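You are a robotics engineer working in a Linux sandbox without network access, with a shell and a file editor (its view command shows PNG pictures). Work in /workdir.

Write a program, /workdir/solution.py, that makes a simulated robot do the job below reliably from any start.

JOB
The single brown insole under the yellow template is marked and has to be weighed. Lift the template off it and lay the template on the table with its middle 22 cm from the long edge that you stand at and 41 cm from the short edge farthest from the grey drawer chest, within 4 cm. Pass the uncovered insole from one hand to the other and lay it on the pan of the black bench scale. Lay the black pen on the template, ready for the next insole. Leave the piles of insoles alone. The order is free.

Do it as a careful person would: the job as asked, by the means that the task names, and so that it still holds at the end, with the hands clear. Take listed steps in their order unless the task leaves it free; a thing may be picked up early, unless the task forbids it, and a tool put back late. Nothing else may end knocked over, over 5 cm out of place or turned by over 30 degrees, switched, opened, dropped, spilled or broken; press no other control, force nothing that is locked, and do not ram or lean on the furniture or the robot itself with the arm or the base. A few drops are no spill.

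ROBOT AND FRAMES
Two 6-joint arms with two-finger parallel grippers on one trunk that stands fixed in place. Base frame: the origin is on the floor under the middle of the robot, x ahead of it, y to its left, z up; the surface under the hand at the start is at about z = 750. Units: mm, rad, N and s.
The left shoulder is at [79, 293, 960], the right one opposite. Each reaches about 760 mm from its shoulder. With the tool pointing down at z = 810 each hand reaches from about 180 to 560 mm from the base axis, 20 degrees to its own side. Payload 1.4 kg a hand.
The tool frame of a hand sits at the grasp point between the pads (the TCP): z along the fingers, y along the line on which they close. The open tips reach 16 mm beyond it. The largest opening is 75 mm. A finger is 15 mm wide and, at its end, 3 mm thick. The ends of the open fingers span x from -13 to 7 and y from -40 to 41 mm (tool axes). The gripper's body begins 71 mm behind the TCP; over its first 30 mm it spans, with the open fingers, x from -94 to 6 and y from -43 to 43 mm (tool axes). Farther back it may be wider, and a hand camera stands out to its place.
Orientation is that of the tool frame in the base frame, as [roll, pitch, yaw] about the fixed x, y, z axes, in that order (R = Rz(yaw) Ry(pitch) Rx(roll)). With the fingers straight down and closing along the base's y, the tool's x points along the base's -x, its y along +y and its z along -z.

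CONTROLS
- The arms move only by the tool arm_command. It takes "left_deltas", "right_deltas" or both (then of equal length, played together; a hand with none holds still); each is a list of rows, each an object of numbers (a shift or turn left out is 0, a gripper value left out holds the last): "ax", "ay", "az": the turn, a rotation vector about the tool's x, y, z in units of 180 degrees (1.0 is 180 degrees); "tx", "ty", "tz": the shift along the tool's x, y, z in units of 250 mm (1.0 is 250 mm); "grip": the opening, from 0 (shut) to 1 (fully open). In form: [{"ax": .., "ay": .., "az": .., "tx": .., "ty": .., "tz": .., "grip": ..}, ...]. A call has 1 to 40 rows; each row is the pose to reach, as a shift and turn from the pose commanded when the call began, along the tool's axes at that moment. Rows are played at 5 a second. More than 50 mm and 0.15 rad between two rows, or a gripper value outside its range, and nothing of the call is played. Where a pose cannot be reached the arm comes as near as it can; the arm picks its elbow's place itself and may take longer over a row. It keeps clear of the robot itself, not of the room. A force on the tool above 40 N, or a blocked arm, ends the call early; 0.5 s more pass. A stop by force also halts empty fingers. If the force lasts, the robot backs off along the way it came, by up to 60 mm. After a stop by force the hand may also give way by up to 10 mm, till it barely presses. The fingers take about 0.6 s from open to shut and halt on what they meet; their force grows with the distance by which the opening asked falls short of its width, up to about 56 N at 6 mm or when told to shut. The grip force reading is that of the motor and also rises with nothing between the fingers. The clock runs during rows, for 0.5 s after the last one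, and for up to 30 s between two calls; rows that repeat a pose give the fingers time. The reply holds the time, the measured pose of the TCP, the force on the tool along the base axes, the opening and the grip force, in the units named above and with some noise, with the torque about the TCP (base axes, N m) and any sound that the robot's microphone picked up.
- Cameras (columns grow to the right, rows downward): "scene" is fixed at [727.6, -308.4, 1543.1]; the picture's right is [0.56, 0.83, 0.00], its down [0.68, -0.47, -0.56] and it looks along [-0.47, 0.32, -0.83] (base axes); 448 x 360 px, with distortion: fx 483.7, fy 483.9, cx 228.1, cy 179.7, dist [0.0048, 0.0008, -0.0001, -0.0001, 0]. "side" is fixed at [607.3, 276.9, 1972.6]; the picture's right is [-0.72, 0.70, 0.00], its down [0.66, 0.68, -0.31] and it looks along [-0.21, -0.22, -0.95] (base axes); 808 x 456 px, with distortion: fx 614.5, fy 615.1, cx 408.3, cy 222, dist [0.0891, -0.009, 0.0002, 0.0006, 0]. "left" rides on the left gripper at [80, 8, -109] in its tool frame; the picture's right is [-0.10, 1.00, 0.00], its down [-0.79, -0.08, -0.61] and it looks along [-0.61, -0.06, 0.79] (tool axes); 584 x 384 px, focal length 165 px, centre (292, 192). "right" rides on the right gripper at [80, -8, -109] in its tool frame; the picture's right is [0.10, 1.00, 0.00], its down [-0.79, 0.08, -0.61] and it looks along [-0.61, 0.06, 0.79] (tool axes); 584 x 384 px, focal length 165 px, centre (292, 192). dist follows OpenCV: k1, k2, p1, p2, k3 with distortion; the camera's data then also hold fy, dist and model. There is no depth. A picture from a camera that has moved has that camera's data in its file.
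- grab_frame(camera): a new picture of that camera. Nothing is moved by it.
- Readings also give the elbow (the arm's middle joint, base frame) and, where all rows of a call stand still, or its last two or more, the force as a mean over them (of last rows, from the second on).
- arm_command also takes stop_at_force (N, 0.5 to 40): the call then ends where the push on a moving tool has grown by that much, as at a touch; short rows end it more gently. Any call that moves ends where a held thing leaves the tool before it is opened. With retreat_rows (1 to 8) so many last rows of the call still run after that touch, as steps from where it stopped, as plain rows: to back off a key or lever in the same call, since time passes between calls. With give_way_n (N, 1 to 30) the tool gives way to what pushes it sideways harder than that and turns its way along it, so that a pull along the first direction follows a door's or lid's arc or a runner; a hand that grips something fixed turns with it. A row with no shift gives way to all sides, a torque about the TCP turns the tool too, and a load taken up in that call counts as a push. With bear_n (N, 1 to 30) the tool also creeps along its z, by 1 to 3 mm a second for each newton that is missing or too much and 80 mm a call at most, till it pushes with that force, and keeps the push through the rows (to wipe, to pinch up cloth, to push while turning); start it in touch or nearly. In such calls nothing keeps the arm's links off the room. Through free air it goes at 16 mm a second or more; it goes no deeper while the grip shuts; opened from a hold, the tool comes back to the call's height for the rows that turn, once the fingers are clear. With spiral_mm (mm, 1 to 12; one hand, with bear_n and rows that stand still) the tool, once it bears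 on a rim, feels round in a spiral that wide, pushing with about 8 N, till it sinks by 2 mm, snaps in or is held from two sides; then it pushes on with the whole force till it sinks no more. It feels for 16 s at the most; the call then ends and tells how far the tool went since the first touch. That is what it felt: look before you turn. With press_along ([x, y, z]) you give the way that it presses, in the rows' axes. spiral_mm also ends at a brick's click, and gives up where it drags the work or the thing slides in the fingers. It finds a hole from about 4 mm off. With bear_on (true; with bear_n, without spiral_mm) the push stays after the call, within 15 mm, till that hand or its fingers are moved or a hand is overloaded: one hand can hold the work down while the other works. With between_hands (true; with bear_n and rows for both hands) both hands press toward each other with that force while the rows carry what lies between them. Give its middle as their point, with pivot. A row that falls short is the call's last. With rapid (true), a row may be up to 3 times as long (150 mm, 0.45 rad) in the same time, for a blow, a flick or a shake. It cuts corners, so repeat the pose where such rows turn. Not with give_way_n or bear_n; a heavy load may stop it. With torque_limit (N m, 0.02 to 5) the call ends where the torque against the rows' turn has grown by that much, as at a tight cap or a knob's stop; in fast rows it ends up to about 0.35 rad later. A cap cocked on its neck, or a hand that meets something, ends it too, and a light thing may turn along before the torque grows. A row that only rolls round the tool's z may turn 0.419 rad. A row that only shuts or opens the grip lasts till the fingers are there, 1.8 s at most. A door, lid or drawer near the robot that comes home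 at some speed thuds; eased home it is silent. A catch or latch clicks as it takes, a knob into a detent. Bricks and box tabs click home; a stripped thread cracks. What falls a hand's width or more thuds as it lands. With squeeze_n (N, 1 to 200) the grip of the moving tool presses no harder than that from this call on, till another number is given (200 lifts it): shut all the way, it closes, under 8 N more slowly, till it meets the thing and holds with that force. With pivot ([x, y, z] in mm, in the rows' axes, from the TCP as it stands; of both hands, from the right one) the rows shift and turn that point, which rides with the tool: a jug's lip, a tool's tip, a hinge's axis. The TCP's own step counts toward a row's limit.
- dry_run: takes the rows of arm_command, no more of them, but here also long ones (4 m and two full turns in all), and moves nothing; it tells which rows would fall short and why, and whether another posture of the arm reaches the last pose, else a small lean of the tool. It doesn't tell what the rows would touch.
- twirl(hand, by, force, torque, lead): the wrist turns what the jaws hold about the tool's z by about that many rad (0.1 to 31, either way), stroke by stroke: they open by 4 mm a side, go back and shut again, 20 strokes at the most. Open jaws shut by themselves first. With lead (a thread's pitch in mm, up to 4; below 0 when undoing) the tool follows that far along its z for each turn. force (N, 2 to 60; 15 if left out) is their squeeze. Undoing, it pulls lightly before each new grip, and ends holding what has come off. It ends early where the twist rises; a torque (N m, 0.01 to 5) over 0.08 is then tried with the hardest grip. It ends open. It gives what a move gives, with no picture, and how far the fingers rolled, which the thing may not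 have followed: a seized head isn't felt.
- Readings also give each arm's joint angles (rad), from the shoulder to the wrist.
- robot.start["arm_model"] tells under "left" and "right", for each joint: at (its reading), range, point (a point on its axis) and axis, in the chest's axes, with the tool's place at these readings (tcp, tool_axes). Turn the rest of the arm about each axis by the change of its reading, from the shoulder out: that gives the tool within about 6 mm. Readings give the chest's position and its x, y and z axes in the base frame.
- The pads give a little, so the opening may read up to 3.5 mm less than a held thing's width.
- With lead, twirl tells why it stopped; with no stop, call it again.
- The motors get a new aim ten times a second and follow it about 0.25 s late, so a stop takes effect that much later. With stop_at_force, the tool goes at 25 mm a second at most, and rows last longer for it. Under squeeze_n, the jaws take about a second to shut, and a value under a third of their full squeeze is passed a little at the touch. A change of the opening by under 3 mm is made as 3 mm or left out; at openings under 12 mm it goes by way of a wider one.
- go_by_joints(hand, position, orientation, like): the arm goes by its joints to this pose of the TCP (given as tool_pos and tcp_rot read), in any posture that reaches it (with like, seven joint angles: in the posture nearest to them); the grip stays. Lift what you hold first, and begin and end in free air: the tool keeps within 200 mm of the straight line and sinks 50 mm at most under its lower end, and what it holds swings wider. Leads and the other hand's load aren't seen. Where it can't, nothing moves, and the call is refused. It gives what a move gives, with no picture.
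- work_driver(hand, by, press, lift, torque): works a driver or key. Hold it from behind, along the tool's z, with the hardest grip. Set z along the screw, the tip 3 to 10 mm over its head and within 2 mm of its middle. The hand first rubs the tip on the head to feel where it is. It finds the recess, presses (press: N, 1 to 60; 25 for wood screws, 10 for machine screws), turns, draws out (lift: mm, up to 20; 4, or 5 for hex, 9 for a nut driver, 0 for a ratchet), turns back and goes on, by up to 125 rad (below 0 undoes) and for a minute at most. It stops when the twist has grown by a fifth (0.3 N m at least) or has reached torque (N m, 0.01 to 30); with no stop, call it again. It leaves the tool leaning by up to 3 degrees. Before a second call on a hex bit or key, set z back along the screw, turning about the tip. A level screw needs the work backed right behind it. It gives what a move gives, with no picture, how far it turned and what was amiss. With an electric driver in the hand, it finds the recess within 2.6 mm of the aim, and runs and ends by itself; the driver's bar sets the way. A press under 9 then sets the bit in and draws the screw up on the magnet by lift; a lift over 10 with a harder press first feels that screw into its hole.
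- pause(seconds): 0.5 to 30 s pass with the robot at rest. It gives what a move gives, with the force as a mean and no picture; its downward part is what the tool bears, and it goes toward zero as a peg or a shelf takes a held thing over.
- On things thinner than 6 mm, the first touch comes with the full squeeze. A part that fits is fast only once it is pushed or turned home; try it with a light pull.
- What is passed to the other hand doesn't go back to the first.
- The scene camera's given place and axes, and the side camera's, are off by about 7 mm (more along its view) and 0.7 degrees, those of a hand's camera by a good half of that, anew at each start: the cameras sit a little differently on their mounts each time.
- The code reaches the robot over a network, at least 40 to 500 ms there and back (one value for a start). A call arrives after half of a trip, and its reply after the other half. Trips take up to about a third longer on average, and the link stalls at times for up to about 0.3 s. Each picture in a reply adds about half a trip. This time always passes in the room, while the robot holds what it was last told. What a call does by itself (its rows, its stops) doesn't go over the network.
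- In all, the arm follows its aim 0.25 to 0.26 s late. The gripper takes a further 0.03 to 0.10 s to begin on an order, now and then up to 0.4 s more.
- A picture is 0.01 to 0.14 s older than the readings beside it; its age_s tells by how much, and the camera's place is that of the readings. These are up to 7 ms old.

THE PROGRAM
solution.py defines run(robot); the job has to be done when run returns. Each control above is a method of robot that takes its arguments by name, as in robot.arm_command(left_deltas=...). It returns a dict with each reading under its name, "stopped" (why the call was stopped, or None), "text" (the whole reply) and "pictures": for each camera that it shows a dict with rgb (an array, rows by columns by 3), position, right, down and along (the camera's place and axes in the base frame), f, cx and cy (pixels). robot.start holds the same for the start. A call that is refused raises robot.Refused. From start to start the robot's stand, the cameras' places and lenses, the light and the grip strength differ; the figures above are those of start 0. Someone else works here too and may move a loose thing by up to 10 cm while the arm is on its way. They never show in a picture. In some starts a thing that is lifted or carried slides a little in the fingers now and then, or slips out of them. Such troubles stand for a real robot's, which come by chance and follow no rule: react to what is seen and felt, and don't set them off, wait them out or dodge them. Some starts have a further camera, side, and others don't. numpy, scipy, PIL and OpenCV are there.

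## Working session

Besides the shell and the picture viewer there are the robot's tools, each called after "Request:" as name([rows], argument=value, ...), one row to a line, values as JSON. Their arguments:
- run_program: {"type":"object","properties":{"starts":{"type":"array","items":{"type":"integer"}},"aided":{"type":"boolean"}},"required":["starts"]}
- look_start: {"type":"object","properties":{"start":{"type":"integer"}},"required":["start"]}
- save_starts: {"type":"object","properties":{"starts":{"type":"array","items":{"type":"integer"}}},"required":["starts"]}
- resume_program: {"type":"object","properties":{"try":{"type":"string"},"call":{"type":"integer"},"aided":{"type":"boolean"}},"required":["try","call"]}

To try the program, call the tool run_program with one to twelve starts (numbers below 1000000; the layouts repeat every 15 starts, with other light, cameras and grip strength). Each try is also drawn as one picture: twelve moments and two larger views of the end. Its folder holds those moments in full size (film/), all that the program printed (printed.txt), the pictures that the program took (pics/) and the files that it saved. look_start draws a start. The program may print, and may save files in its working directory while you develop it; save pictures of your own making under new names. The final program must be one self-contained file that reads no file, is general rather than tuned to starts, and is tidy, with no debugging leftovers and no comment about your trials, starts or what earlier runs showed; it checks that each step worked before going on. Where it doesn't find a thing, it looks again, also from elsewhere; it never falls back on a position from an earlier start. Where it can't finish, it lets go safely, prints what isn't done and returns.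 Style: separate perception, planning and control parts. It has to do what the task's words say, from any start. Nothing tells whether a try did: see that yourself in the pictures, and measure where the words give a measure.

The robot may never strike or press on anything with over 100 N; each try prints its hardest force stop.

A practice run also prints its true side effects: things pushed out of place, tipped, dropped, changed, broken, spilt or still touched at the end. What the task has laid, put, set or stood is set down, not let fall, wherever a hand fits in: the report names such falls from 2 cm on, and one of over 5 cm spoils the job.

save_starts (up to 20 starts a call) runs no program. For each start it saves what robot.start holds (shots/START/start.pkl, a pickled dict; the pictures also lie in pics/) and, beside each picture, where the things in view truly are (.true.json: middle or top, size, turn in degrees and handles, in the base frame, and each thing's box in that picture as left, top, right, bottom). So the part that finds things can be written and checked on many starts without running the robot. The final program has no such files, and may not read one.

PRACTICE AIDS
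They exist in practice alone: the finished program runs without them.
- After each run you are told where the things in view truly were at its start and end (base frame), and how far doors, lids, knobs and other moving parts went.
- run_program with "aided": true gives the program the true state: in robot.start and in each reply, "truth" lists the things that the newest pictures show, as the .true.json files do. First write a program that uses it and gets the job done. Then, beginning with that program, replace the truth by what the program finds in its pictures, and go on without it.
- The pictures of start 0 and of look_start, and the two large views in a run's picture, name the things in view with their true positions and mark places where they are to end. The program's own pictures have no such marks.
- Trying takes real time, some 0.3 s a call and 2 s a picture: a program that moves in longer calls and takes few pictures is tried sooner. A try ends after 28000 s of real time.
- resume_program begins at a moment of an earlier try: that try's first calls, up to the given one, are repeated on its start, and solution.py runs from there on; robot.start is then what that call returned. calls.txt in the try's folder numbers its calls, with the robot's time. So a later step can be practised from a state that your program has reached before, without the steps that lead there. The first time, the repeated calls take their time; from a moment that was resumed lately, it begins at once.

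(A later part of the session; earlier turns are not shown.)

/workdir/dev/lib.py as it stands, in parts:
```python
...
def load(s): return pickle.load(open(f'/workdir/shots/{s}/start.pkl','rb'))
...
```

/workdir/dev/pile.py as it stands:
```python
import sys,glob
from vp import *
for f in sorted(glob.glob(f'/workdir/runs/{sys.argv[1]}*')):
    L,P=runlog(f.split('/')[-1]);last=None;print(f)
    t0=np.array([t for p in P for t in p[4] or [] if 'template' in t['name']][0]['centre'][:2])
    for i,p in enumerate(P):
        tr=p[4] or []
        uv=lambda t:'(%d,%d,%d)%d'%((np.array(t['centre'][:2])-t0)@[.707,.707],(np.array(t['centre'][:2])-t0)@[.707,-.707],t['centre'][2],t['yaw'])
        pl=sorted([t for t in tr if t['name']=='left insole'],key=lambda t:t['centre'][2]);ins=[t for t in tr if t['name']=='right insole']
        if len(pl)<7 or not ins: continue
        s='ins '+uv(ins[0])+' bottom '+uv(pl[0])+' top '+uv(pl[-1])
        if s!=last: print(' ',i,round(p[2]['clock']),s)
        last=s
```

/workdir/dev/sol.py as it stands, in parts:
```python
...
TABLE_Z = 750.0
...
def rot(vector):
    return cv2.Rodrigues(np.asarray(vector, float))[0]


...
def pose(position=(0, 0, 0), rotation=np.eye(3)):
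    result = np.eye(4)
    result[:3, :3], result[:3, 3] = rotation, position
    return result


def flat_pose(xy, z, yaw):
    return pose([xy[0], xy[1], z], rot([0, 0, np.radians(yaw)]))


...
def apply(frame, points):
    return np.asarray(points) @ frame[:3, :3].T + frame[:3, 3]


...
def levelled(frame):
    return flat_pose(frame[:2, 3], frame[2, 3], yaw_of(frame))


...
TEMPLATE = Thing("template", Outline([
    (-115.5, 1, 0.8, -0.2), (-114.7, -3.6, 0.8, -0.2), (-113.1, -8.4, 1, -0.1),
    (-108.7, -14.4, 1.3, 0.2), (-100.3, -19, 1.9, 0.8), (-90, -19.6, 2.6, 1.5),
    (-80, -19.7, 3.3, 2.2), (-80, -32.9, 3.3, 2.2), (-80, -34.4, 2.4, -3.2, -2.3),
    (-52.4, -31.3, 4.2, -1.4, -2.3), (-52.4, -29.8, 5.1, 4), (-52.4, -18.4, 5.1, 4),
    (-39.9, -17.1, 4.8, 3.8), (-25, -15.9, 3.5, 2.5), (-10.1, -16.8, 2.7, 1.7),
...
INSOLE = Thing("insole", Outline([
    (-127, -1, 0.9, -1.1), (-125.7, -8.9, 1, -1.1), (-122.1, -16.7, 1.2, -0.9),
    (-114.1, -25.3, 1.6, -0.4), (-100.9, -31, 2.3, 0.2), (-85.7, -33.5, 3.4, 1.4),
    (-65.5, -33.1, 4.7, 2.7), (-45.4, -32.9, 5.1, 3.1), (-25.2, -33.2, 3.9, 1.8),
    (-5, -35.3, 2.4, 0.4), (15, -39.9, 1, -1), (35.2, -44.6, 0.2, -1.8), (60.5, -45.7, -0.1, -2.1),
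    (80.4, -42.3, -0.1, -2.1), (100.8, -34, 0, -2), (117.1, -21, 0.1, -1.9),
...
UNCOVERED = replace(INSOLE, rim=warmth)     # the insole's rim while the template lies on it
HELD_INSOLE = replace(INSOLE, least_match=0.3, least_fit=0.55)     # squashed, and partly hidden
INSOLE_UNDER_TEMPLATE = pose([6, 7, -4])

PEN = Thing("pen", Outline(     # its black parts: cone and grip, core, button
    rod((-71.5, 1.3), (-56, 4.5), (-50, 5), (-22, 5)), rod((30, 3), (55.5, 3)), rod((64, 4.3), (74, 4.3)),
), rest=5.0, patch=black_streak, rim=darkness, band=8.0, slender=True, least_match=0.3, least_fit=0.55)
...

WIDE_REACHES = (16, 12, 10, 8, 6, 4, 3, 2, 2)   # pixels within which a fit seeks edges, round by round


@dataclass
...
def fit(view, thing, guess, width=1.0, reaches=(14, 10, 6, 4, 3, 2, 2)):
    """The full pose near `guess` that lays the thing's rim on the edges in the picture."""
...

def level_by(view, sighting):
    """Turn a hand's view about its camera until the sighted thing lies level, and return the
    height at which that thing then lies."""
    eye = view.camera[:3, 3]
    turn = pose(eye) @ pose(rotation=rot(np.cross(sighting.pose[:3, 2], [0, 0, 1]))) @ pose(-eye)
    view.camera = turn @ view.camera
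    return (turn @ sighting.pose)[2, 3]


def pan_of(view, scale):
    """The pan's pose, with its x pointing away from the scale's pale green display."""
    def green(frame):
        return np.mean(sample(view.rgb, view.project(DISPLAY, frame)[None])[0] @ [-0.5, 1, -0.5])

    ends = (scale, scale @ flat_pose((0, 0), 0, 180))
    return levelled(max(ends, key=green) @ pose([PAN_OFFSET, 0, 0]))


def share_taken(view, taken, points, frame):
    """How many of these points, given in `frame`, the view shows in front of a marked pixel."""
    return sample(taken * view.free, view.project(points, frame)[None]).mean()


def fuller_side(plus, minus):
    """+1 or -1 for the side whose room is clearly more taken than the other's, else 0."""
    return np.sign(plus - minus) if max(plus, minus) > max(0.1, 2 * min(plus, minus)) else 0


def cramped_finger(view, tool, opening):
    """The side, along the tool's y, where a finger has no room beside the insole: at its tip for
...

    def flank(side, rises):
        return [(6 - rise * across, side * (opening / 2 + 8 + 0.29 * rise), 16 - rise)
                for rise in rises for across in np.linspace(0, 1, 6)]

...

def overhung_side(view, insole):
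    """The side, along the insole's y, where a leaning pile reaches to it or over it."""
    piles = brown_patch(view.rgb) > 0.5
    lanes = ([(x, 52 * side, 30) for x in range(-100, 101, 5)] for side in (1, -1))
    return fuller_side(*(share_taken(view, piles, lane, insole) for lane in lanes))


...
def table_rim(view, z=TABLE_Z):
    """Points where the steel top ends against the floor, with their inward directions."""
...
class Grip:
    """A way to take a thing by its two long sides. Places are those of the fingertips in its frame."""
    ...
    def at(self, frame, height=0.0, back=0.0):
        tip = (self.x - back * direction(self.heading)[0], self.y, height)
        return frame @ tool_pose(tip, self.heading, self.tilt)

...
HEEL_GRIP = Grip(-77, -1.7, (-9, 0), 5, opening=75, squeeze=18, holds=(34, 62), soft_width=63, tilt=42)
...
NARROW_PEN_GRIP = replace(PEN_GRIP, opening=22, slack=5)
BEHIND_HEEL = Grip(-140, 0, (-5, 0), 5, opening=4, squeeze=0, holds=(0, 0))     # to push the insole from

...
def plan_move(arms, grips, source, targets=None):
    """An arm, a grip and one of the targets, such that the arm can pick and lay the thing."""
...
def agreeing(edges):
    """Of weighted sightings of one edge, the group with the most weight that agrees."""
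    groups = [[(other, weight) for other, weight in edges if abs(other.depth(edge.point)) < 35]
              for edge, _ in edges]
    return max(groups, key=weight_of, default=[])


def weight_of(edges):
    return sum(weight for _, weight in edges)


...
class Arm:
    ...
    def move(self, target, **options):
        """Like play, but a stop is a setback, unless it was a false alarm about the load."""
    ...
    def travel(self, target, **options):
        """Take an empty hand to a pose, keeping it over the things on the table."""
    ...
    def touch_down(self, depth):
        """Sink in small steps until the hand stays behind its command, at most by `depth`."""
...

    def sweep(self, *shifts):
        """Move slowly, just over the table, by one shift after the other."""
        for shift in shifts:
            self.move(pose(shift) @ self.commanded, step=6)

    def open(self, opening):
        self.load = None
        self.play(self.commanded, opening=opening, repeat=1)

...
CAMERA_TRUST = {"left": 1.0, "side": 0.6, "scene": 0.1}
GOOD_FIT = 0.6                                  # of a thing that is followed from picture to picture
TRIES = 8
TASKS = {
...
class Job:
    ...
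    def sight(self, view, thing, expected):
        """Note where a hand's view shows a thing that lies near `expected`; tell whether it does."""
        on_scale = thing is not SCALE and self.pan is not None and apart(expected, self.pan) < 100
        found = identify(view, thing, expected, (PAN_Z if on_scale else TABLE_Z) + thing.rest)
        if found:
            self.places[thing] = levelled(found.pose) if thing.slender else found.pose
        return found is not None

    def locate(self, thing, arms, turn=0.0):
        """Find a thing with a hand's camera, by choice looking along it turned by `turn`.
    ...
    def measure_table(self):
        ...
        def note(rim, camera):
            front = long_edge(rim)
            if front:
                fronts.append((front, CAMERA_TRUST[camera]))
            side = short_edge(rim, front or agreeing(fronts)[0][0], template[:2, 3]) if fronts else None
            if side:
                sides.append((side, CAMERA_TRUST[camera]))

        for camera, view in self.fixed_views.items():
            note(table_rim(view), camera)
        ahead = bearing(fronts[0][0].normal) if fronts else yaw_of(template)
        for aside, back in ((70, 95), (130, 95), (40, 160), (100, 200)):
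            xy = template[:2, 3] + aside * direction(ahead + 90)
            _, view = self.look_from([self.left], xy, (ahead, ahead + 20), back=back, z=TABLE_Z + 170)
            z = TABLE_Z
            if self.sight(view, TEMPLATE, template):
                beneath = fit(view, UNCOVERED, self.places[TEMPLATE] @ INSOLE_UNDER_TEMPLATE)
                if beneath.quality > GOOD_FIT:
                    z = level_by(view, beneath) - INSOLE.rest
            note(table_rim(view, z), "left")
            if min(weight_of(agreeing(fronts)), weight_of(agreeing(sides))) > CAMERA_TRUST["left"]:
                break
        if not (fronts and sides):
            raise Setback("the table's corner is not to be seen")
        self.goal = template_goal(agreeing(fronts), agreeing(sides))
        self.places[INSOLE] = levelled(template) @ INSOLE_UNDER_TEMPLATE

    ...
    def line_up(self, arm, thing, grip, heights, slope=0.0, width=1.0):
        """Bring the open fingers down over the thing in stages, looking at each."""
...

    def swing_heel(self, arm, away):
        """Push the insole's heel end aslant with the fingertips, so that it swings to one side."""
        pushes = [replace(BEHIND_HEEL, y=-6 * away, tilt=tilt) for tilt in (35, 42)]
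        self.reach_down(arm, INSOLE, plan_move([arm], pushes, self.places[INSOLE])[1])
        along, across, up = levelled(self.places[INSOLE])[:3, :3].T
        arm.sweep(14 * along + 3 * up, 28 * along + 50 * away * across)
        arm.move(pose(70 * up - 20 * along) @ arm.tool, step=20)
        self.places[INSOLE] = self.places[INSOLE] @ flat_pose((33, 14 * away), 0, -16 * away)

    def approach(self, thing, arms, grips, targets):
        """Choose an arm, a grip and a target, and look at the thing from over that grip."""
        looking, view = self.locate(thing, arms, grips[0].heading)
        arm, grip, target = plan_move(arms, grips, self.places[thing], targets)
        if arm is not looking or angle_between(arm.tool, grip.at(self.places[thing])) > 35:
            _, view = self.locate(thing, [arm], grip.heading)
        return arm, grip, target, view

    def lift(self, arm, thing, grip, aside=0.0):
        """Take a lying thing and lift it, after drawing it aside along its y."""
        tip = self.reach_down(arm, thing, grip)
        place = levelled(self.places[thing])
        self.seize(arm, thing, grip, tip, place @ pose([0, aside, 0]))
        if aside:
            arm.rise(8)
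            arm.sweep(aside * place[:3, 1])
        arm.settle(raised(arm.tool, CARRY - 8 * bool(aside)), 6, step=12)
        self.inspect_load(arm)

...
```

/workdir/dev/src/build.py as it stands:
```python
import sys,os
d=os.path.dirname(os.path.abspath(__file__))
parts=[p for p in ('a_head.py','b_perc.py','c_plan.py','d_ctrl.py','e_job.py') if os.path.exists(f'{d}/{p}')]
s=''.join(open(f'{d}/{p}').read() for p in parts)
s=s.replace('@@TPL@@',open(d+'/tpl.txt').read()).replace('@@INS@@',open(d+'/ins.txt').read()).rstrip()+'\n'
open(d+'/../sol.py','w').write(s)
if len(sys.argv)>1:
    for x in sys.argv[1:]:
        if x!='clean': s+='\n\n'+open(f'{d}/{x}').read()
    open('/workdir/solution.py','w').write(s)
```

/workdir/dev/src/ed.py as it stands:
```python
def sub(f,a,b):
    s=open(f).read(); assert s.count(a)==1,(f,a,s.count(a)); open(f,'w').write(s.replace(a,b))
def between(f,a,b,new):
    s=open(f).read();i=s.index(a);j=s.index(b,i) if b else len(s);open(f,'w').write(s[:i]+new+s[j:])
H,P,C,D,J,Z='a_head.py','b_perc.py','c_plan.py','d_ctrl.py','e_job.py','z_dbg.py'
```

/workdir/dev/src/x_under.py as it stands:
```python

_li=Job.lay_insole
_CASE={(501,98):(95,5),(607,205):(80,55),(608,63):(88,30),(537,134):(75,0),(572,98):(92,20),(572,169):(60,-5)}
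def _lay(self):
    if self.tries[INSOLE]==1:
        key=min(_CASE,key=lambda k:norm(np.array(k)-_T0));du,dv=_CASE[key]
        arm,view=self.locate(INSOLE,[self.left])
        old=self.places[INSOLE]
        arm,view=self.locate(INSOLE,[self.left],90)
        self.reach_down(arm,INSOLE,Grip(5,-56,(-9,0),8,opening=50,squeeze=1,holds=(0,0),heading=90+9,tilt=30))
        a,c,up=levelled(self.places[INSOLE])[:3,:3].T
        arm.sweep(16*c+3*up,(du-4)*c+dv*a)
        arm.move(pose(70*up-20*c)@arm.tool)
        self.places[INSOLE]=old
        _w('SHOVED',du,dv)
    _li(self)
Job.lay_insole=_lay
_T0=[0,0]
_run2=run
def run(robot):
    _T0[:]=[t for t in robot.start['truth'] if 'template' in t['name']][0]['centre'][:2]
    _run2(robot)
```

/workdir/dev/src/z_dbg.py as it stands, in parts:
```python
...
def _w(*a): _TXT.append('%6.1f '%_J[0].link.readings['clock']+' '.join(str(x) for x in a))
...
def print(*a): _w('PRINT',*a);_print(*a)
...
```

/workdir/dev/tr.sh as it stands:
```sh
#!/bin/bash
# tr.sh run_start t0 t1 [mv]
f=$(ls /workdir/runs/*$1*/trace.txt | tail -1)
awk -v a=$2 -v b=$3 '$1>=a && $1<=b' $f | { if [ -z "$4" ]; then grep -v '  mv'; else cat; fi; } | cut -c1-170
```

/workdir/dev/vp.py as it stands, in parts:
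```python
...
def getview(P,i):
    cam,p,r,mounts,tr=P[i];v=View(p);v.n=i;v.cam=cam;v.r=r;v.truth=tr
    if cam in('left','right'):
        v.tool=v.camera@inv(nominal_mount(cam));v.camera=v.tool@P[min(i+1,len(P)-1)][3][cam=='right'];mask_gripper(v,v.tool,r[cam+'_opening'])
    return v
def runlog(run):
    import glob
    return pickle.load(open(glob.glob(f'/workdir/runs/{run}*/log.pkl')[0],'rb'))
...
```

```bash
cd /workdir/dev/src; python3 - <<'E'
from ed import *
between(P,'def level_by(','def pan_of(','''def level_by(view, template):
    """Turn a hand's view about its camera until the table under the sighted template lies level,
    and return the height at which the table then lies."""
    grounds = [template @ pose([0, 0, -TEMPLATE_ON_TABLE])]
    insole = fit(view, UNCOVERED, template @ INSOLE_UNDER_TEMPLATE)
    if insole.quality > GOOD_FIT:
        grounds = [template @ inv(TEMPLATE_ON_INSOLE), insole.pose @ pose([0, 0, -INSOLE.rest])]
    eye, up = view.camera[:3, 3], np.mean([ground[:3, 2] for ground in grounds], axis=0)
    turn = pose(eye) @ pose(rotation=rot(np.cross(up, [0, 0, 1]))) @ pose(-eye)
    view.camera = turn @ view.camera
    return np.mean([(turn @ ground)[2, 3] for ground in grounds])


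''')
sub(P,'''INSOLE_UNDER_TEMPLATE = pose([6, 7, -4])
''','''INSOLE_UNDER_TEMPLATE = pose([6, 7, -4])
TEMPLATE_ON_INSOLE = pose([0, 0, 9], rot([np.radians(2.5), 0, 0]))      # over the table
TEMPLATE_ON_TABLE = 6.0
''')
sub(P,'''WIDE_REACHES = (16, 12, 10, 8, 6, 4, 3, 2, 2)   # pixels within which a fit seeks edges, round by round
''','''WIDE_REACHES = (16, 12, 10, 8, 6, 4, 3, 2, 2)   # pixels within which a fit seeks edges, round by round
GOOD_FIT = 0.6                                  # of a thing whose place is roughly known
''')
sub(J,'''GOOD_FIT = 0.6                                  # of a thing that is followed from picture to picture
''','')
between(J,'''            z = TABLE_Z
            if self.sight''','''        if not (fronts and sides)''','''            z = level_by(view, self.places[TEMPLATE]) if self.sight(view, TEMPLATE, template) else TABLE_Z
            note(table_rim(view, z), "left")
            if min(weight_of(agreeing(fronts)), weight_of(agreeing(sides))) >= 2 * CAMERA_TRUST["left"]:
                break
''')
between(P,'''    def flank(side, rises)''','def overhung_side','''    def share(taken, side, lowest, highest):
        flank = np.array([(6 - rise * across, side * (opening / 2 + 8 + 0.29 * rise), 16 - rise)
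                          for rise in range(0, 61, 3) for across in np.linspace(0, 1, 6)])
        heights = apply(tool, flank)[:, 2] - apply(tool, flank[0])[2]
        return share_taken(view, taken, flank[(lowest <= heights) & (heights <= highest)], tool)

    return fuller_side(*(max(share(low, side, -1, 12), share(high, side, 30, 44)) for side in (1, -1)))


''')
sub(C,"BEHIND_HEEL = Grip(-140, 0, (-5, 0), 5,","BEHIND_HEEL = Grip(-141, 0, (-4.5, 0), 9,")
between(D,'    def sweep(self','    def open(self','')
between(J,'    def swing_heel(','    def approach(','''    def swing_heel(self, arm, away):
        """Push the insole's heel end aslant with the fingertips, so that it swings to one side."""
        pushes = [replace(BEHIND_HEEL, y=-12 * away, tilt=tilt) for tilt in (12, 20, 28, 36)]
        push = plan_move([arm], pushes, self.places[INSOLE])[1]
        arm.travel(push.at(self.places[INSOLE], 70), opening=push.opening)
        tip = self.line_up(arm, INSOLE, push, (40, 16))
        arm.touch_down(tip[2] - push.heights[0])
        along, across, up = levelled(self.places[INSOLE])[:3, :3].T
        arm.move(pose(42 * along + 66 * away * across + up) @ arm.tool, step=6)
        arm.move(pose(70 * up - 20 * along) @ arm.tool, step=20)
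        self.places[INSOLE] = self.places[INSOLE] @ flat_pose((33, 14 * away), 0, -16 * away)

''')
sub(J,"arm.sweep(aside * place[:3, 1])","arm.move(pose(aside * place[:3, 1]) @ arm.commanded, step=8)")
open('x_under.py','w').write('''
_li=Job.lay_insole
_CASE={(501,98):(95,0),(607,205):(80,55),(608,63):(88,30),(537,134):(75,10),(572,98):(92,20),(572,169):(60,0)}
def _lay(self):
    if self.tries[INSOLE]==1:
        key=min(_CASE,key=lambda k:norm(np.array(k)-_T0));du,dv=_CASE[key]
        arm,view=self.locate(INSOLE,[self.left])
        old=self.places[INSOLE]
        g=Grip(-10,-56,(-9,0),8,opening=70,squeeze=1,holds=(0,0),heading=90-9,tilt=28)
        arm.travel(g.at(old,100),opening=70)
        tip=self.line_up(arm,INSOLE,g,(40,14));arm.touch_down(tip[2]+9)
        a,c,up=levelled(self.places[INSOLE])[:3,:3].T
        t=arm.tool
        arm.move(pose(14*c+1.5*up)@t,step=6);arm.move(pose((du+14)*c+dv*a+1.5*up)@t,step=6)
        arm.move(pose(70*up-20*c)@arm.tool)
        self.places[INSOLE]=old
        _w('SHOVED',du,dv)
    _li(self)
Job.lay_insole=_lay
_T0=[0,0]
_run2=run
def run(robot):
    _T0[:]=[t for t in robot.start['truth'] if 'template' in t['name']][0]['centre'][:2]
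    _run2(robot)
Job.lay_pen=Job.check_pen=lambda s:None
''')
E
python3 build.py z_dbg.py x_under.py; cd ..; ./tr.sh 017_start1 78 96 1 | cut -c1-110; ./tr.sh 017_start2 80 91 1 | cut -c1-110
cat > t12.py <<'E'
import re,sol
from vp import *
sol.fuller_side=lambda a,b:(round(a,2),round(b,2))
for run,ids in(('016_start107',(18,36)),('017_start0',(29,34,39)),('017_start3',(24,27,31,36))):
    L,P=runlog(run)
    for i in ids:
        v=getview(P,i);f=[l for l in L if l[1]==i and l[2]=='insole']
        if not f: continue
        l=f[-1];v.camera=l[3]
        print(run,i,'q%.2f'%l[6],sol.cramped_finger(v,HEEL_GRIP.at(l[5],-6),75),sol.overhung_side(v,l[5]))
E
python3 t12.py
```

```text
  78.0     mv l [593.8 184.7 881.7] err [-0.6 -0.   6.7] F [-8.   3.1 -1.3] o 75.0 0.2   
  78.0   mount 0.82 [ 1.8  2.4 -1.2]
  78.0   search 14 insole 0.87 [615.4 208.1] -45; 0.47 [581.4 246.1] -45; 0.45 [687.4 128.1] 132;
  78.0   fit 14 insole 1.00 w1.00 [616.2 207.4 753.2] [  0.8   1.6 -44.2]
  80.1     mv l [579.8 161.  794.7] err [-1.3 -1.5  2.4] F [-13.2   5.7   0.2] o 51.0 0.0   
  81.1     mv l [582.6 162.8 793.9] err [ 0.1 -1.3  4. ] F [ 3.6 -1.6  0.7] o 51.0 0.0   
  81.1   fit 15 insole 1.00 w1.00 [617.8 206.3 753.9] [  1.7   1.6 -43.6]
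  81.1  follow insole [  3.7 -54.8  41.6]
  82.6     mv l [583.3 162.2 767.9] err [ 0.5 -0.8  5.8] F [ 8.5 -2.9  0.3] o 51.0 0.0   
  82.6   fit 16 insole 0.98 w1.00 [617.8 205.4 754.2] [  1.9   1.4 -43.7]
  82.6  follow insole [  4.6 -54.4  15.5]
  84.1     mv l [582.  161.8 758.8] err [-0.1 -0.2  6.4] F [ 7.3 -3.4  0.8] o 51.0 0.0   
  84.1   fit 17 insole 0.95 w1.00 [617.6 205.5 754.3] [  2.    1.3 -44. ]
  84.1  follow insole [  4.1 -55.8   6.1]
  85.7     mv l [581.3 162.2 757. ] err [-0.7  0.2  7.1] F [ 3.3 -1.3  0.1] o 51.0 0.0   
  86.7     mv l [581.1 162.7 752.8] err [-0.9  0.6  5.4] F [-6.2  3.4  0.8] o 51.0 0.0   
  87.8     mv l [582.1 162.2 751.7] err [0.1 0.2 6.8] F [-4.6  1.6  0.9] o 51.0 0.0   
  88.8     mv l [581.9 162.  751. ] err [-0.1 -0.1  8.6] F [-4.3  2.4  2.2] o 51.0 0.0   
  89.8     mv l [582.2 161.9 750.6] err [ 0.1 -0.1 10.7] F [-5.7  2.3  2.5] o 51.0 0.1   
  89.8 touch True [582.2 161.9 750.6]
  89.8   fit 18 insole 0.95 w1.00 [618.4 204.7 753.8] [  1.9   1.4 -43.5]
  89.8  follow insole [  3.7 -55.6  -1. ]
  91.8     mv l [594.6 170.8 750.4] err [ 1.4 -2.9  7.5] F [-3.6  0.6  1.8] o 51.0 0.1   
  93.2     mv l [610.  174.3 753.4] err [-75.6 -16.7  10.5] F [ 0.  -0.2  1.9] o 51.0 0.0  OOR 
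  94.6     mv l [594.1 166.4 798.4] err [ -1.7   6.6 -25. ] F [-1.5  0.8 -1.3] o 51.0 0.1  OOR 
  94.6 SHOVED 80 55
  95.6     mv l [589.  168.  800.9] err [ -4.8   1.5 -59.1] F [ 1.3 -0.7 -2.6] o 51.0 0.0  OOR 
  81.9     mv l [592.6  82.3 874.7] err [-0.8  1.  -0.3] F [-4.6  1.6 -1.9] o 75.0 0.2   
  81.9   mount 0.72 [4.8 1.6 0.4]
  81.9   search 13 insole 0.79 [614.8  60.3] -45; 0.45 [690.8 -11.7] 138; 0.41 [654.8  30.3] 141;
  81.9   fit 13 insole 1.00 w1.00 [615.   60.4 752.5] [ -1.2  -0.5 -43.9]
  85.3     mv l [586.9  50.3 862.9] err [ 5.1 33.2  9.2] F [ 2.8 -1.3  0.2] o 75.0 0.0  OOR 
  86.4     mv l [585.3  50.4 858.4] err [ 3.6 33.3  4.7] F [ 2.   0.6 -0.5] o 75.0 0.1  OOR 
  87.5     mv l [582.5  50.6 853.6] err [ 0.9 33.4 -0.1] F [ 3.5 -1.9  0. ] o 75.0 0.1  OOR 
  88.5     mv l [583.7  49.2 866.6] err [ 1.8 32.  12.9] F [-1.6  1.4  0.4] o 75.0 0.0  OOR 
  89.7     mv l [580.   50.  851.8] err [-1.5 32.6 -1.9] F [ 6.6 -2.2 -1. ] o 75.0 0.1  OOR 
  90.7     mv l [578.7  50.1 851.9] err [-2.8 32.6 -1.8] F [-0.6  1.1 -1.5] o 75.0 0.1  OOR 
  90.7 PRINT Setback in passing the insole from hand to hand onto the scale: the left hand does not get to its
  90.7 == recover
016_start107 18 q0.92 (np.float32(1.0), np.float32(0.0)) (np.float32(0.9), np.float32(0.0))
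016_start107 36 q0.92 (np.float32(1.0), np.float32(0.0)) (np.float32(0.9), np.float32(0.0))
017_start0 29 q0.76 (np.float32(0.7), np.float32(0.0)) (np.float32(1.0), np.float32(0.0))
017_start0 34 q0.77 (np.float32(0.0), np.float32(0.0)) (np.float32(0.72), np.float32(0.0))
017_start0 39 q0.71 (np.float32(0.0), np.float32(0.0)) (np.float32(0.69), np.float32(0.0))
017_start3 24 q0.82 (np.float32(0.07), np.float32(0.0)) (np.float32(0.85), np.float32(0.0))
017_start3 27 q0.88 (np.float32(0.57), np.float32(0.0)) (np.float32(0.29), np.float32(0.0))
017_start3 31 q1.00 (np.float32(0.71), np.float32(0.0)) (np.float32(0.36), np.float32(0.0))
017_start3 36 q1.00 (np.float32(0.35), np.float32(0.0)) (np.float32(0.15), np.float32(0.0))
```

```bash
cd /workdir/dev/src; python3 - <<'E'
from ed import *
sub('x_under.py',"key=min(_CASE,key=lambda k:norm(np.array(k)-_T0));du,dv=_CASE[key]","du,dv=_CASE.get(tuple(_T0[:2]))[_T0[2]%3]")
between('x_under.py',"_CASE={","def _lay","_CASE={(501,98):[(95,15),(82,55),(88,35)],(537,134):[(75,15),(70,0),(62,40)]}\n")
sub('x_under.py',"['centre'][:2]","['centre'][:2]+[int(robot.start['pictures']['scene']['position'][0]*10)]")
E
python3 build.py z_dbg.py x_under.py; cd /workdir; python3 - <<'E'
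import pickle
for s in (0,6,15,21,30,36,3,9,18,24,33,39):
    d=pickle.load(open(f'shots/{s}/start.pkl','rb'));print(s,int(d['pictures']['scene']['position'][0]*10)%3,end='; ')
E
```

```text
0 1; 6 1; 15 1; 21 0; 30 2; 36 2; 3 1; 9 2; 18 2; 24 0; 33 0; 39 0; 
```

Request:
run_program(starts=[0,21,30,3,24], aided=true)

```text
start 0: the program ran to its end; ended at 281 s after 282 calls; force stops 0; side effects: none; picture: runs/018_start0/film.png
truly, at the start (base frame, mm): left marking template middle [501.0, 98.0, 759.0], turned -45.0 degrees; table marking spot top [481.0, -85.0, 750.0], turned -135.0 degrees; right insole middle [510.0, 99.0, 756.0], turned -45.0 degrees; bench scale pan top [380.0, -225.0, 768.0], turned -135.0 degrees; pen middle [305.0, -11.0, 755.0], turned -108.0 degrees; bench scale tare button middle [268.0, -190.0, 769.0], slid to -0.0 (shut 0.0, open 2.0); left insole middle [611.0, 197.0, 791.0], turned -45.0 degrees; left insole middle [608.0, 202.0, 785.0], turned -45.0 degrees; bench scale middle [368.0, -212.0, 759.0], turned -135.0 degrees; left insole middle [619.0, 214.0, 780.0], turned -47.0 degrees; left insole middle [624.0, 230.0, 774.0], turned -49.0 degrees; left insole middle [629.0, 243.0, 767.0], turned -51.0 degrees; left insole middle [633.0, 253.0, 761.0], turned -51.0 degrees; left insole middle [636.0, 262.0, 755.0], turned -52.0 degrees; paper slip middle [541.0, -272.0, 751.0], its own corners [[532.0, -228.0, 750.0], [497.0, -264.0, 750.0], [549.0, -316.0, 750.0], [585.0, -281.0, 750.0]], 100% lying open; marked left insole middle [273.0, -479.0, 805.0], turned 136.0 degrees
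truly, at the end (base frame, mm): left marking template middle [467.0, -41.0, 755.0], turned -45.0 degrees; table marking spot top [481.0, -85.0, 750.0], turned -135.0 degrees; right insole middle [374.0, -228.0, 773.0], turned -137.0 degrees; bench scale pan top [380.0, -225.0, 768.0], turned -135.0 degrees; pen middle [305.0, -11.0, 755.0], turned -108.0 degrees; marked left insole middle [275.0, -495.0, 824.0], turned 131.0 degrees; marked left insole middle [273.0, -489.0, 818.0], turned 132.0 degrees; marked left insole middle [279.0, -492.0, 812.0], turned 132.0 degrees; marked left insole middle [273.0, -479.0, 805.0], turned 136.0 degrees; marked left insole middle [285.0, -487.0, 799.0], turned 135.0 degrees; marked left insole middle [283.0, -482.0, 793.0], turned 136.0 degrees; marked left insole middle [292.0, -486.0, 787.0], turned 138.0 degrees; marked left insole middle [300.0, -485.0, 781.0], turned 138.0 degrees; marked left insole middle [294.0, -482.0, 775.0], turned 136.0 degrees; marked left insole middle [288.0, -467.0, 768.0], turned 137.0 degrees; marked left insole middle [300.0, -476.0, 761.0], turned 142.0 degrees
truly, parts that move: bench scale tare button slides from 0 (shut) to 2 (open) mm: -0 at the start, -0 to -0 on the way, -0 at the end
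Setback in passing the insole from hand to hand onto the scale: the insole has moved.
Setback in passing the insole from hand to hand onto the scale: the insole has moved.
Setback in passing the insole from hand to hand onto the scale: the insole has moved.
Setback in passing the insole from hand to hand onto the scale: the insole has moved.
Setback in passing the insole from hand to hand onto the scale: the insole has moved.
Setback in passing the insole from hand to hand onto the scale: the insole has moved.
Setback in passing the insole from hand to hand onto the scale: the insole has moved.
Done: laying the template at its place on the table
Done: passing the insole from hand to hand onto the scale
Done: laying the pen on the template

start 21: the program ran to its end; ended at 210 s after 190 calls; force stops 0; side effects: none; picture: runs/018_start21/film.png
truly, at the start (base frame, mm): left marking template middle [501.0, 98.0, 759.0], turned -45.0 degrees; table marking spot top [481.0, -85.0, 750.0], turned -135.0 degrees; right insole middle [510.0, 99.0, 756.0], turned -45.0 degrees; bench scale pan top [380.0, -225.0, 768.0], turned -135.0 degrees; pen middle [305.0, -11.0, 755.0], turned -108.0 degrees; bench scale tare button middle [268.0, -190.0, 769.0], slid to -0.0 (shut 0.0, open 2.0); bench scale middle [368.0, -212.0, 759.0], turned -135.0 degrees; paper slip middle [541.0, -272.0, 751.0], its own corners [[532.0, -228.0, 750.0], [497.0, -264.0, 750.0], [549.0, -316.0, 750.0], [585.0, -281.0, 750.0]], 100% lying open; wedge insole middle [643.0, -206.0, 835.0], turned -148.0 degrees; wedge insole middle [636.0, -194.0, 812.0], turned -147.0 degrees; wedge insole middle [645.0, -217.0, 842.0], turned -148.0 degrees; wedge insole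 middle [642.0, -209.0, 828.0], turned -145.0 degrees; wedge insole middle [642.0, -198.0, 820.0], turned -146.0 degrees; wedge insole middle [632.0, -182.0, 790.0], turned -145.0 degrees; marked left insole middle [273.0, -479.0, 805.0], turned 136.0 degrees; wedge insole middle [638.0, -186.0, 797.0], turned -146.0 degrees
truly, at the end (base frame, mm): left marking template middle [469.0, -47.0, 755.0], turned -45.0 degrees; table marking spot top [481.0, -85.0, 750.0], turned -135.0 degrees; right insole middle [377.0, -224.0, 773.0], turned -139.0 degrees; bench scale pan top [380.0, -225.0, 768.0], turned -135.0 degrees; pen middle [305.0, -11.0, 755.0], turned -108.0 degrees; marked left insole middle [275.0, -495.0, 824.0], turned 131.0 degrees; marked left insole middle [273.0, -489.0, 818.0], turned 132.0 degrees; marked left insole middle [279.0, -492.0, 812.0], turned 132.0 degrees; marked left insole middle [273.0, -479.0, 805.0], turned 136.0 degrees; marked left insole middle [285.0, -487.0, 799.0], turned 135.0 degrees; marked left insole middle [283.0, -482.0, 793.0], turned 136.0 degrees; marked left insole middle [292.0, -486.0, 787.0], turned 138.0 degrees; marked left insole middle [300.0, -485.0, 781.0], turned 138.0 degrees; marked left insole middle [294.0, -482.0, 775.0], turned 136.0 degrees; marked left insole middle [288.0, -467.0, 768.0], turned 137.0 degrees; marked left insole middle [300.0, -476.0, 761.0], turned 142.0 degrees
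truly, parts that move: bench scale tare button slides from 0 (shut) to 2 (open) mm: -0 at the start, -0 to -0 on the way, -0 at the end
Setback in passing the insole from hand to hand onto the scale: the insole has moved.
Done: laying the template at its place on the table
Done: passing the insole from hand to hand onto the scale
Done: laying the pen on the template

start 30: the program ran to its end; ended at 175 s after 167 calls; force stops 0; side effects: none; picture: runs/018_start30/film.png
truly, at the start (base frame, mm): left marking template middle [501.0, 98.0, 759.0], turned -45.0 degrees; table marking spot top [481.0, -85.0, 750.0], turned -135.0 degrees; right insole middle [510.0, 99.0, 756.0], turned -45.0 degrees; bench scale pan top [380.0, -225.0, 768.0], turned -135.0 degrees; pen middle [305.0, -11.0, 755.0], turned -108.0 degrees; bench scale middle [368.0, -212.0, 759.0], turned -135.0 degrees; bench scale tare button middle [268.0, -190.0, 769.0], slid to -0.0 (shut 0.0, open 2.0); paper slip middle [541.0, -272.0, 751.0], its own corners [[532.0, -228.0, 750.0], [497.0, -264.0, 750.0], [549.0, -316.0, 750.0], [585.0, -281.0, 750.0]], 100% lying open; wedge insole middle [645.0, -217.0, 842.0], turned -148.0 degrees; wedge insole middle [643.0, -206.0, 835.0], turned -148.0 degrees; wedge insole middle [642.0, -209.0, 828.0], turned -145.0 degrees; wedge insole middle [636.0, -194.0, 812.0], turned -147.0 degrees; wedge insole middle [653.0, -229.0, 849.0], turned -150.0 degrees; wedge insole middle [642.0, -198.0, 820.0], turned -146.0 degrees; wedge insole middle [663.0, -246.0, 864.0], turned -152.0 degrees; wedge insole middle [640.0, -194.0, 805.0], turned -143.0 degrees
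truly, at the end (base frame, mm): left marking template middle [468.0, -45.0, 755.0], turned -45.0 degrees; table marking spot top [481.0, -85.0, 750.0], turned -135.0 degrees; right insole middle [583.0, 109.0, 756.0], turned -76.0 degrees; bench scale pan top [380.0, -225.0, 768.0], turned -135.0 degrees; pen middle [305.0, -11.0, 755.0], turned -108.0 degrees; marked left insole middle [275.0, -495.0, 824.0], turned 131.0 degrees; marked left insole middle [273.0, -489.0, 818.0], turned 132.0 degrees; marked left insole middle [279.0, -492.0, 812.0], turned 132.0 degrees; marked left insole middle [273.0, -479.0, 805.0], turned 136.0 degrees; marked left insole middle [285.0, -487.0, 799.0], turned 135.0 degrees; marked left insole middle [283.0, -482.0, 793.0], turned 136.0 degrees; marked left insole middle [292.0, -486.0, 787.0], turned 138.0 degrees; marked left insole middle [300.0, -485.0, 781.0], turned 138.0 degrees; marked left insole middle [294.0, -482.0, 775.0], turned 136.0 degrees; marked left insole middle [288.0, -467.0, 768.0], turned 137.0 degrees; marked left insole middle [300.0, -476.0, 761.0], turned 142.0 degrees
truly, parts that move: bench scale tare button slides from 0 (shut) to 2 (open) mm: -0 at the start, -0 to -0 on the way, -0 at the end
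Setback in passing the insole from hand to hand onto the scale: the insole has moved.
Setback in passing the insole from hand to hand onto the scale: the insole has moved.
Setback in passing the insole from hand to hand onto the scale: the insole has moved.
Setback in passing the insole from hand to hand onto the scale: the insole has moved.
Setback in passing the insole from hand to hand onto the scale: the insole has moved.
Setback in passing the insole from hand to hand onto the scale: the insole has moved.
Setback in passing the insole from hand to hand onto the scale: the insole has moved.
Setback in passing the insole from hand to hand onto the scale: the insole has moved.
Done: laying the template at its place on the table
NOT done: passing the insole from hand to hand onto the scale
Done: laying the pen on the template

start 3: the program ran to its end; ended at 226 s after 215 calls; force stops 0; side effects: blank was pushed out of place; picture: runs/018_start3/film.png
truly, at the start (base frame, mm): left marking template middle [537.0, 134.0, 759.0], turned -45.0 degrees; table marking spot top [516.0, -49.0, 750.0], turned -135.0 degrees; right insole middle [545.0, 135.0, 756.0], turned -45.0 degrees; bench scale pan top [416.0, -190.0, 768.0], turned -135.0 degrees; pen middle [341.0, 24.0, 755.0], turned -108.0 degrees; bench scale tare button middle [303.0, -155.0, 769.0], slid to -0.0 (shut 0.0, open 2.0); bench scale middle [403.0, -177.0, 759.0], turned -135.0 degrees; paper slip middle [576.0, -237.0, 751.0], its own corners [[568.0, -193.0, 750.0], [532.0, -228.0, 750.0], [585.0, -281.0, 750.0], [620.0, -245.0, 750.0]], 100% lying open; marked left insole middle [308.0, -444.0, 805.0], turned 136.0 degrees; marked left insole middle [308.0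, -454.0, 818.0], turned 132.0 degrees; marked left insole middle [311.0, -460.0, 824.0], turned 131.0 degrees; marked left insole middle [314.0, -457.0, 812.0], turned 132.0 degrees; marked left insole middle [318.0, -447.0, 793.0], turned 136.0 degrees; marked left insole middle [324.0, -432.0, 768.0], turned 137.0 degrees; marked left insole middle [321.0, -452.0, 799.0], turned 135.0 degrees; marked left insole middle [327.0, -450.0, 787.0], turned 138.0 degrees
truly, at the end (base frame, mm): left marking template middle [499.0, -19.0, 755.0], turned -46.0 degrees; table marking spot top [516.0, -49.0, 750.0], turned -135.0 degrees; right insole middle [589.0, 147.0, 756.0], turned -70.0 degrees; bench scale pan top [416.0, -190.0, 768.0], turned -135.0 degrees; pen middle [341.0, 24.0, 755.0], turned -108.0 degrees; marked left insole middle [311.0, -460.0, 824.0], turned 131.0 degrees; marked left insole middle [308.0, -454.0, 818.0], turned 132.0 degrees; marked left insole middle [314.0, -457.0, 812.0], turned 132.0 degrees; marked left insole middle [308.0, -444.0, 805.0], turned 136.0 degrees; marked left insole middle [321.0, -452.0, 799.0], turned 135.0 degrees; marked left insole middle [318.0, -447.0, 793.0], turned 136.0 degrees; marked left insole middle [327.0, -450.0, 787.0], turned 138.0 degrees; marked left insole middle [335.0, -449.0, 781.0], turned 138.0 degrees; marked left insole middle [330.0, -446.0, 775.0], turned 136.0 degrees; marked left insole middle [324.0, -432.0, 768.0], turned 137.0 degrees; marked left insole middle [335.0, -441.0, 761.0], turned 142.0 degrees
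truly, parts that move: bench scale tare button slides from 0 (shut) to 2 (open) mm: -0 at the start, -0 to -0 on the way, -0 at the end
Setback in passing the insole from hand to hand onto the scale: the insole has moved.
Setback in passing the insole from hand to hand onto the scale: the insole has moved.
Setback in passing the insole from hand to hand onto the scale: the insole has moved.
Setback in passing the insole from hand to hand onto the scale: the insole has moved.
Setback in passing the insole from hand to hand onto the scale: the insole has moved.
Setback in passing the insole from hand to hand onto the scale: the insole has moved.
Setback in passing the insole from hand to hand onto the scale: the insole has moved.
Setback in passing the insole from hand to hand onto the scale: the insole has moved.
Done: laying the template at its place on the table
NOT done: passing the insole from hand to hand onto the scale
Done: laying the pen on the template

start 24: the program ran to its end; ended at 230 s after 164 calls; force stops 0; side effects: none; picture: runs/018_start24/film.png
truly, at the start (base frame, mm): left marking template middle [537.0, 134.0, 759.0], turned -45.0 degrees; table marking spot top [516.0, -49.0, 750.0], turned -135.0 degrees; right insole middle [545.0, 135.0, 756.0], turned -45.0 degrees; bench scale pan top [416.0, -189.0, 768.0], turned -135.0 degrees; pen middle [341.0, 24.0, 755.0], turned -108.0 degrees; bench scale tare button middle [303.0, -155.0, 769.0], slid to -0.0 (shut 0.0, open 2.0); bench scale middle [403.0, -177.0, 759.0], turned -135.0 degrees; marked left insole middle [308.0, -443.0, 805.0], turned 136.0 degrees; marked left insole middle [309.0, -454.0, 818.0], turned 132.0 degrees; marked left insole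 middle [311.0, -460.0, 824.0], turned 131.0 degrees; marked left insole middle [314.0, -457.0, 812.0], turned 132.0 degrees; marked left insole middle [319.0, -447.0, 793.0], turned 136.0 degrees; marked left insole middle [321.0, -452.0, 799.0], turned 135.0 degrees; marked left insole middle [324.0, -432.0, 768.0], turned 137.0 degrees; marked left insole middle [327.0, -450.0, 787.0], turned 138.0 degrees; marked left insole middle [335.0, -449.0, 781.0], turned 138.0 degrees
truly, at the end (base frame, mm): left marking template middle [512.0, -12.0, 755.0], turned -46.0 degrees; table marking spot top [516.0, -49.0, 750.0], turned -135.0 degrees; right insole middle [597.0, 150.0, 756.0], turned -76.0 degrees; bench scale pan top [416.0, -189.0, 768.0], turned -135.0 degrees; pen middle [341.0, 24.0, 755.0], turned -108.0 degrees; marked left insole middle [311.0, -460.0, 824.0], turned 131.0 degrees; marked left insole middle [309.0, -454.0, 818.0], turned 132.0 degrees; marked left insole middle [314.0, -457.0, 812.0], turned 132.0 degrees; marked left insole middle [308.0, -443.0, 805.0], turned 136.0 degrees; marked left insole middle [321.0, -452.0, 799.0], turned 135.0 degrees; marked left insole middle [319.0, -447.0, 793.0], turned 136.0 degrees; marked left insole middle [327.0, -450.0, 787.0], turned 138.0 degrees; marked left insole middle [335.0, -449.0, 781.0], turned 138.0 degrees; marked left insole middle [330.0, -446.0, 775.0], turned 136.0 degrees; marked left insole middle [324.0, -432.0, 768.0], turned 137.0 degrees; marked left insole middle [336.0, -441.0, 761.0], turned 142.0 degrees
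truly, parts that move: bench scale tare button slides from 0 (shut) to 2 (open) mm: -0 at the start, -0 to -0 on the way, -0 at the end
Setback in passing the insole from hand to hand onto the scale: the insole has moved.
Setback in passing the insole from hand to hand onto the scale: the insole has moved.
Setback in passing the insole from hand to hand onto the scale: the insole has moved.
Setback in passing the insole from hand to hand onto the scale: the insole has moved.
Setback in passing the insole from hand to hand onto the scale: the insole has moved.
Setback in passing the insole from hand to hand onto the scale: the insole has moved.
Setback in passing the insole from hand to hand onto the scale: the insole has moved.
Setback in passing the insole from hand to hand onto the scale: the insole has moved.
Done: laying the template at its place on the table
NOT done: passing the insole from hand to hand onto the scale
Done: laying the pen on the template
```

```bash
cd /workdir/dev; python3 pile.py 018 | cut -c1-90 | awk 'NR<60'; ./tr.sh 018_start30 88 125 | cut -c1-120
```

```text
/workdir/runs/018_start0
  4 12 ins (7,5,756)-45 bottom (211,-20,755)-52 top (147,7,791)-45
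  11 31 ins (7,5,755)-45 bottom (211,-20,755)-52 top (147,7,791)-45
  12 35 ins (7,5,756)-45 bottom (211,-20,755)-52 top (147,7,791)-45
  22 92 ins (67,64,756)-71 bottom (211,-20,755)-52 top (147,7,791)-45
  23 97 ins (67,64,756)-71 bottom (211,-20,756)-52 top (146,7,790)-45
  24 101 ins (67,64,756)-71 bottom (211,-20,755)-52 top (157,13,792)-49
  25 107 ins (67,64,756)-71 bottom (211,-20,756)-52 top (154,12,791)-49
  26 112 ins (67,64,756)-71 bottom (212,-19,755)-52 top (166,19,792)-54
  27 118 ins (67,64,756)-71 bottom (212,-19,755)-52 top (166,17,792)-54
  28 123 ins (67,64,756)-71 bottom (212,-19,755)-52 top (174,23,792)-59
  32 140 ins (67,64,756)-71 bottom (212,-19,755)-52 top (175,24,792)-59
  36 158 ins (67,64,756)-71 bottom (212,-19,755)-52 top (178,26,792)-61
  38 167 ins (67,63,756)-71 bottom (212,-19,756)-52 top (153,13,791)-61
  39 170 ins (69,61,756)-71 bottom (216,-16,756)-55 top (155,12,790)-63
  40 175 ins (69,61,756)-71 bottom (221,-9,756)-59 top (158,15,790)-67
  42 188 ins (66,65,756)-69 bottom (223,-8,756)-58 top (175,12,792)-59
  45 208 ins (42,86,756)-56 bottom (223,-8,756)-58 top (175,12,792)-59
  49 225 ins (43,86,791)-56 bottom (223,-8,756)-58 top (175,12,792)-59
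  51 232 ins (-77,-16,794)-92 bottom (223,-8,756)-58 top (175,12,792)-59
/workdir/runs/018_start21
  4 12 ins (7,5,756)-45 bottom (211,-20,755)-52 top (147,7,791)-45
  9 27 ins (7,5,755)-45 bottom (211,-20,755)-52 top (147,7,791)-45
  10 32 ins (8,5,756)-45 bottom (211,-20,755)-52 top (147,7,791)-45
  19 74 ins (65,38,756)-46 bottom (211,-20,755)-52 top (147,7,791)-45
  23 107 ins (56,67,756)-39 bottom (211,-20,755)-52 top (147,7,791)-45
  31 143 ins (-70,-2,792)-84 bottom (211,-20,755)-52 top (147,7,791)-45
  34 151 ins (-69,-2,792)-84 bottom (211,-20,755)-52 top (147,7,791)-45
  36 168 ins (-74,-4,792)-85 bottom (211,-20,755)-52 top (147,7,791)-45
/workdir/runs/018_start24
  20 118 ins (53,31,756)-76 bottom (210,-19,755)-52 top (146,7,791)-45
  21 129 ins (53,31,756)-76 bottom (210,-19,755)-52 top (145,7,791)-46
  23 141 ins (53,31,756)-76 bottom (210,-19,755)-52 top (144,7,791)-47
  24 146 ins (53,31,756)-76 bottom (210,-19,755)-52 top (144,16,792)-58
  25 155 ins (53,31,756)-76 bottom (210,-19,756)-52 top (143,16,791)-58
  26 161 ins (53,31,756)-76 bottom (210,-19,755)-52 top (144,24,792)-68
  28 176 ins (53,31,756)-76 bottom (210,-19,755)-52 top (145,25,792)-69
  29 181 ins (53,31,756)-76 bottom (210,-19,755)-52 top (144,25,792)-69
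  30 187 ins (53,31,756)-76 bottom (210,-19,755)-52 top (148,32,792)-73
/workdir/runs/018_start3
  7 21 ins (6,4,756)-45 bottom (210,-19,755)-52 top (146,7,791)-45
  10 33 ins (6,4,755)-45 bottom (210,-19,755)-52 top (146,7,791)-45
  21 101 ins (52,19,756)-71 bottom (210,-19,755)-52 top (146,7,791)-45
  22 107 ins (52,19,756)-71 bottom (210,-19,756)-52 top (144,7,790)-45
  23 111 ins (52,19,754)-71 bottom (210,-19,756)-52 top (154,0,777)-48
  25 125 ins (53,19,756)-73 bottom (212,-18,755)-53 top (123,8,778)-56
  26 129 ins (53,19,755)-73 bottom (212,-18,756)-53 top (139,2,777)-49
  27 134 ins (53,20,754)-73 bottom (212,-17,756)-53 top (137,3,777)-49
  29 144 ins (53,20,756)-73 bottom (213,-16,755)-53 top (121,11,778)-54
  34 171 ins (52,19,754)-73 bottom (213,-16,756)-53 top (136,4,776)-49
  35 175 ins (51,20,753)-73 bottom (214,-16,756)-53 top (133,4,776)-50
  36 180 ins (51,21,752)-73 bottom (214,-16,757)-53 top (131,8,776)-50
  38 191 ins (45,27,756)-70 bottom (214,-15,756)-53 top (108,21,775)-47
/workdir/runs/018_start30
  4 11 ins (7,5,756)-45 bottom (211,-20,755)-52 top (147,7,791)-45
  9 26 ins (7,5,755)-45 bottom (211,-20,755)-52 top (147,7,791)-45
  10 31 ins (8,7,756)-45 bottom (211,-20,755)-52 top (147,7,791)-45
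  20 90 ins (65,50,756)-76 bottom (211,-20,755)-52 top (147,7,791)-45
  21 94 ins (65,50,756)-76 bottom (211,-20,756)-52 top (146,7,790)-45
  89.9   mount 0.87 [-5.5  0.1  0.7]
  89.9   search 20 insole 0.64 [596.5  82.3] -75; 0.40 [656.5 118.3] -27;
  89.9   fit 20 insole 0.88 w1.00 [592.2 102.3 761.5] [  2.4  -2.6 -77. ]
  89.9 plan left -77 0.0 42 [592.2 102.3 761.5] [  0.   0. -77.]
  89.9 crowd 0.39 0.00 1.0
  89.9 == swing_heel
  89.9 plan left -141 0.0 12 [592.2 102.3 761.5] [  0.   0. -77.]
  94.3   fit 21 insole 0.28 w1.00 [579.3 130.8 761.7] [  4.3  -4.4 -77.1]
  94.3 PRINT Setback in passing the insole from hand to hand onto the scale: the insole has moved.
  94.3 == recover
  97.5 == pick_insole
  98.9   mount 0.76 [-5.2  0.2  0.2]
  98.9   search 22 insole 0.62 [590.2  82.3] -75; 0.42 [722.2 138.3] -84;
  98.9   fit 22 insole 0.90 w1.00 [588.2 102.7 760.4] [  1.3  -2.3 -77. ]
  98.9 plan left -77 0.0 42 [588.2 102.7 760.4] [  0.   0. -77.]
  98.9 crowd 0.38 0.00 1.0
  98.9 == swing_heel
  98.9 plan left -141 0.0 12 [588.2 102.7 760.4] [  0.   0. -77.]
 106.0   fit 23 insole 0.36 w1.00 [583.6 110.6 760.2] [  1.4  -1.8 -77.8]
 106.0 PRINT Setback in passing the insole from hand to hand onto the scale: the insole has moved.
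 106.0 == recover
 109.2 == pick_insole
 110.6   mount 0.84 [-5.2  0.2  0.4]
 110.6   search 24 insole 0.62 [592.2  80.7] -75; 0.41 [726.2 136.7] -84;
 110.6   fit 24 insole 0.90 w1.00 [588.2 102.8 760.8] [  1.4  -2.3 -77. ]
 110.6 plan left -77 0.0 42 [588.2 102.8 760.8] [  0.   0. -77.]
 110.6 crowd 0.38 0.00 1.0
 110.6 == swing_heel
 110.6 plan left -141 0.0 12 [588.2 102.8 760.8] [  0.   0. -77.]
 115.2   fit 25 insole 0.34 w1.00 [584.4 111.4 760.8] [  0.6  -1.6 -77. ]
 115.2 PRINT Setback in passing the insole from hand to hand onto the scale: the insole has moved.
 115.2 == recover
 118.8 == pick_insole
 120.2   mount 0.81 [-5.2  0.2  0.4]
 120.2   search 26 insole 0.63 [592.2  80.8] -75;
 120.2   fit 26 insole 0.91 w1.00 [588.1 103.1 760.8] [  1.6  -2.2 -77. ]
 120.2 plan left -77 0.0 42 [588.1 103.1 760.8] [  0.   0. -77.]
 120.2 crowd 0.39 0.00 1.0
 120.2 == swing_heel
 120.2 plan left -141 0.0 12 [588.1 103.1 760.8] [  0.   0. -77.]
 124.8   fit 27 insole 0.34 w1.00 [584.6 110.5 759.6] [  0.9  -1.7 -77.1]
 124.8 PRINT Setback in passing the insole from hand to hand onto the scale: the insole has moved.
 124.8 == recover
```

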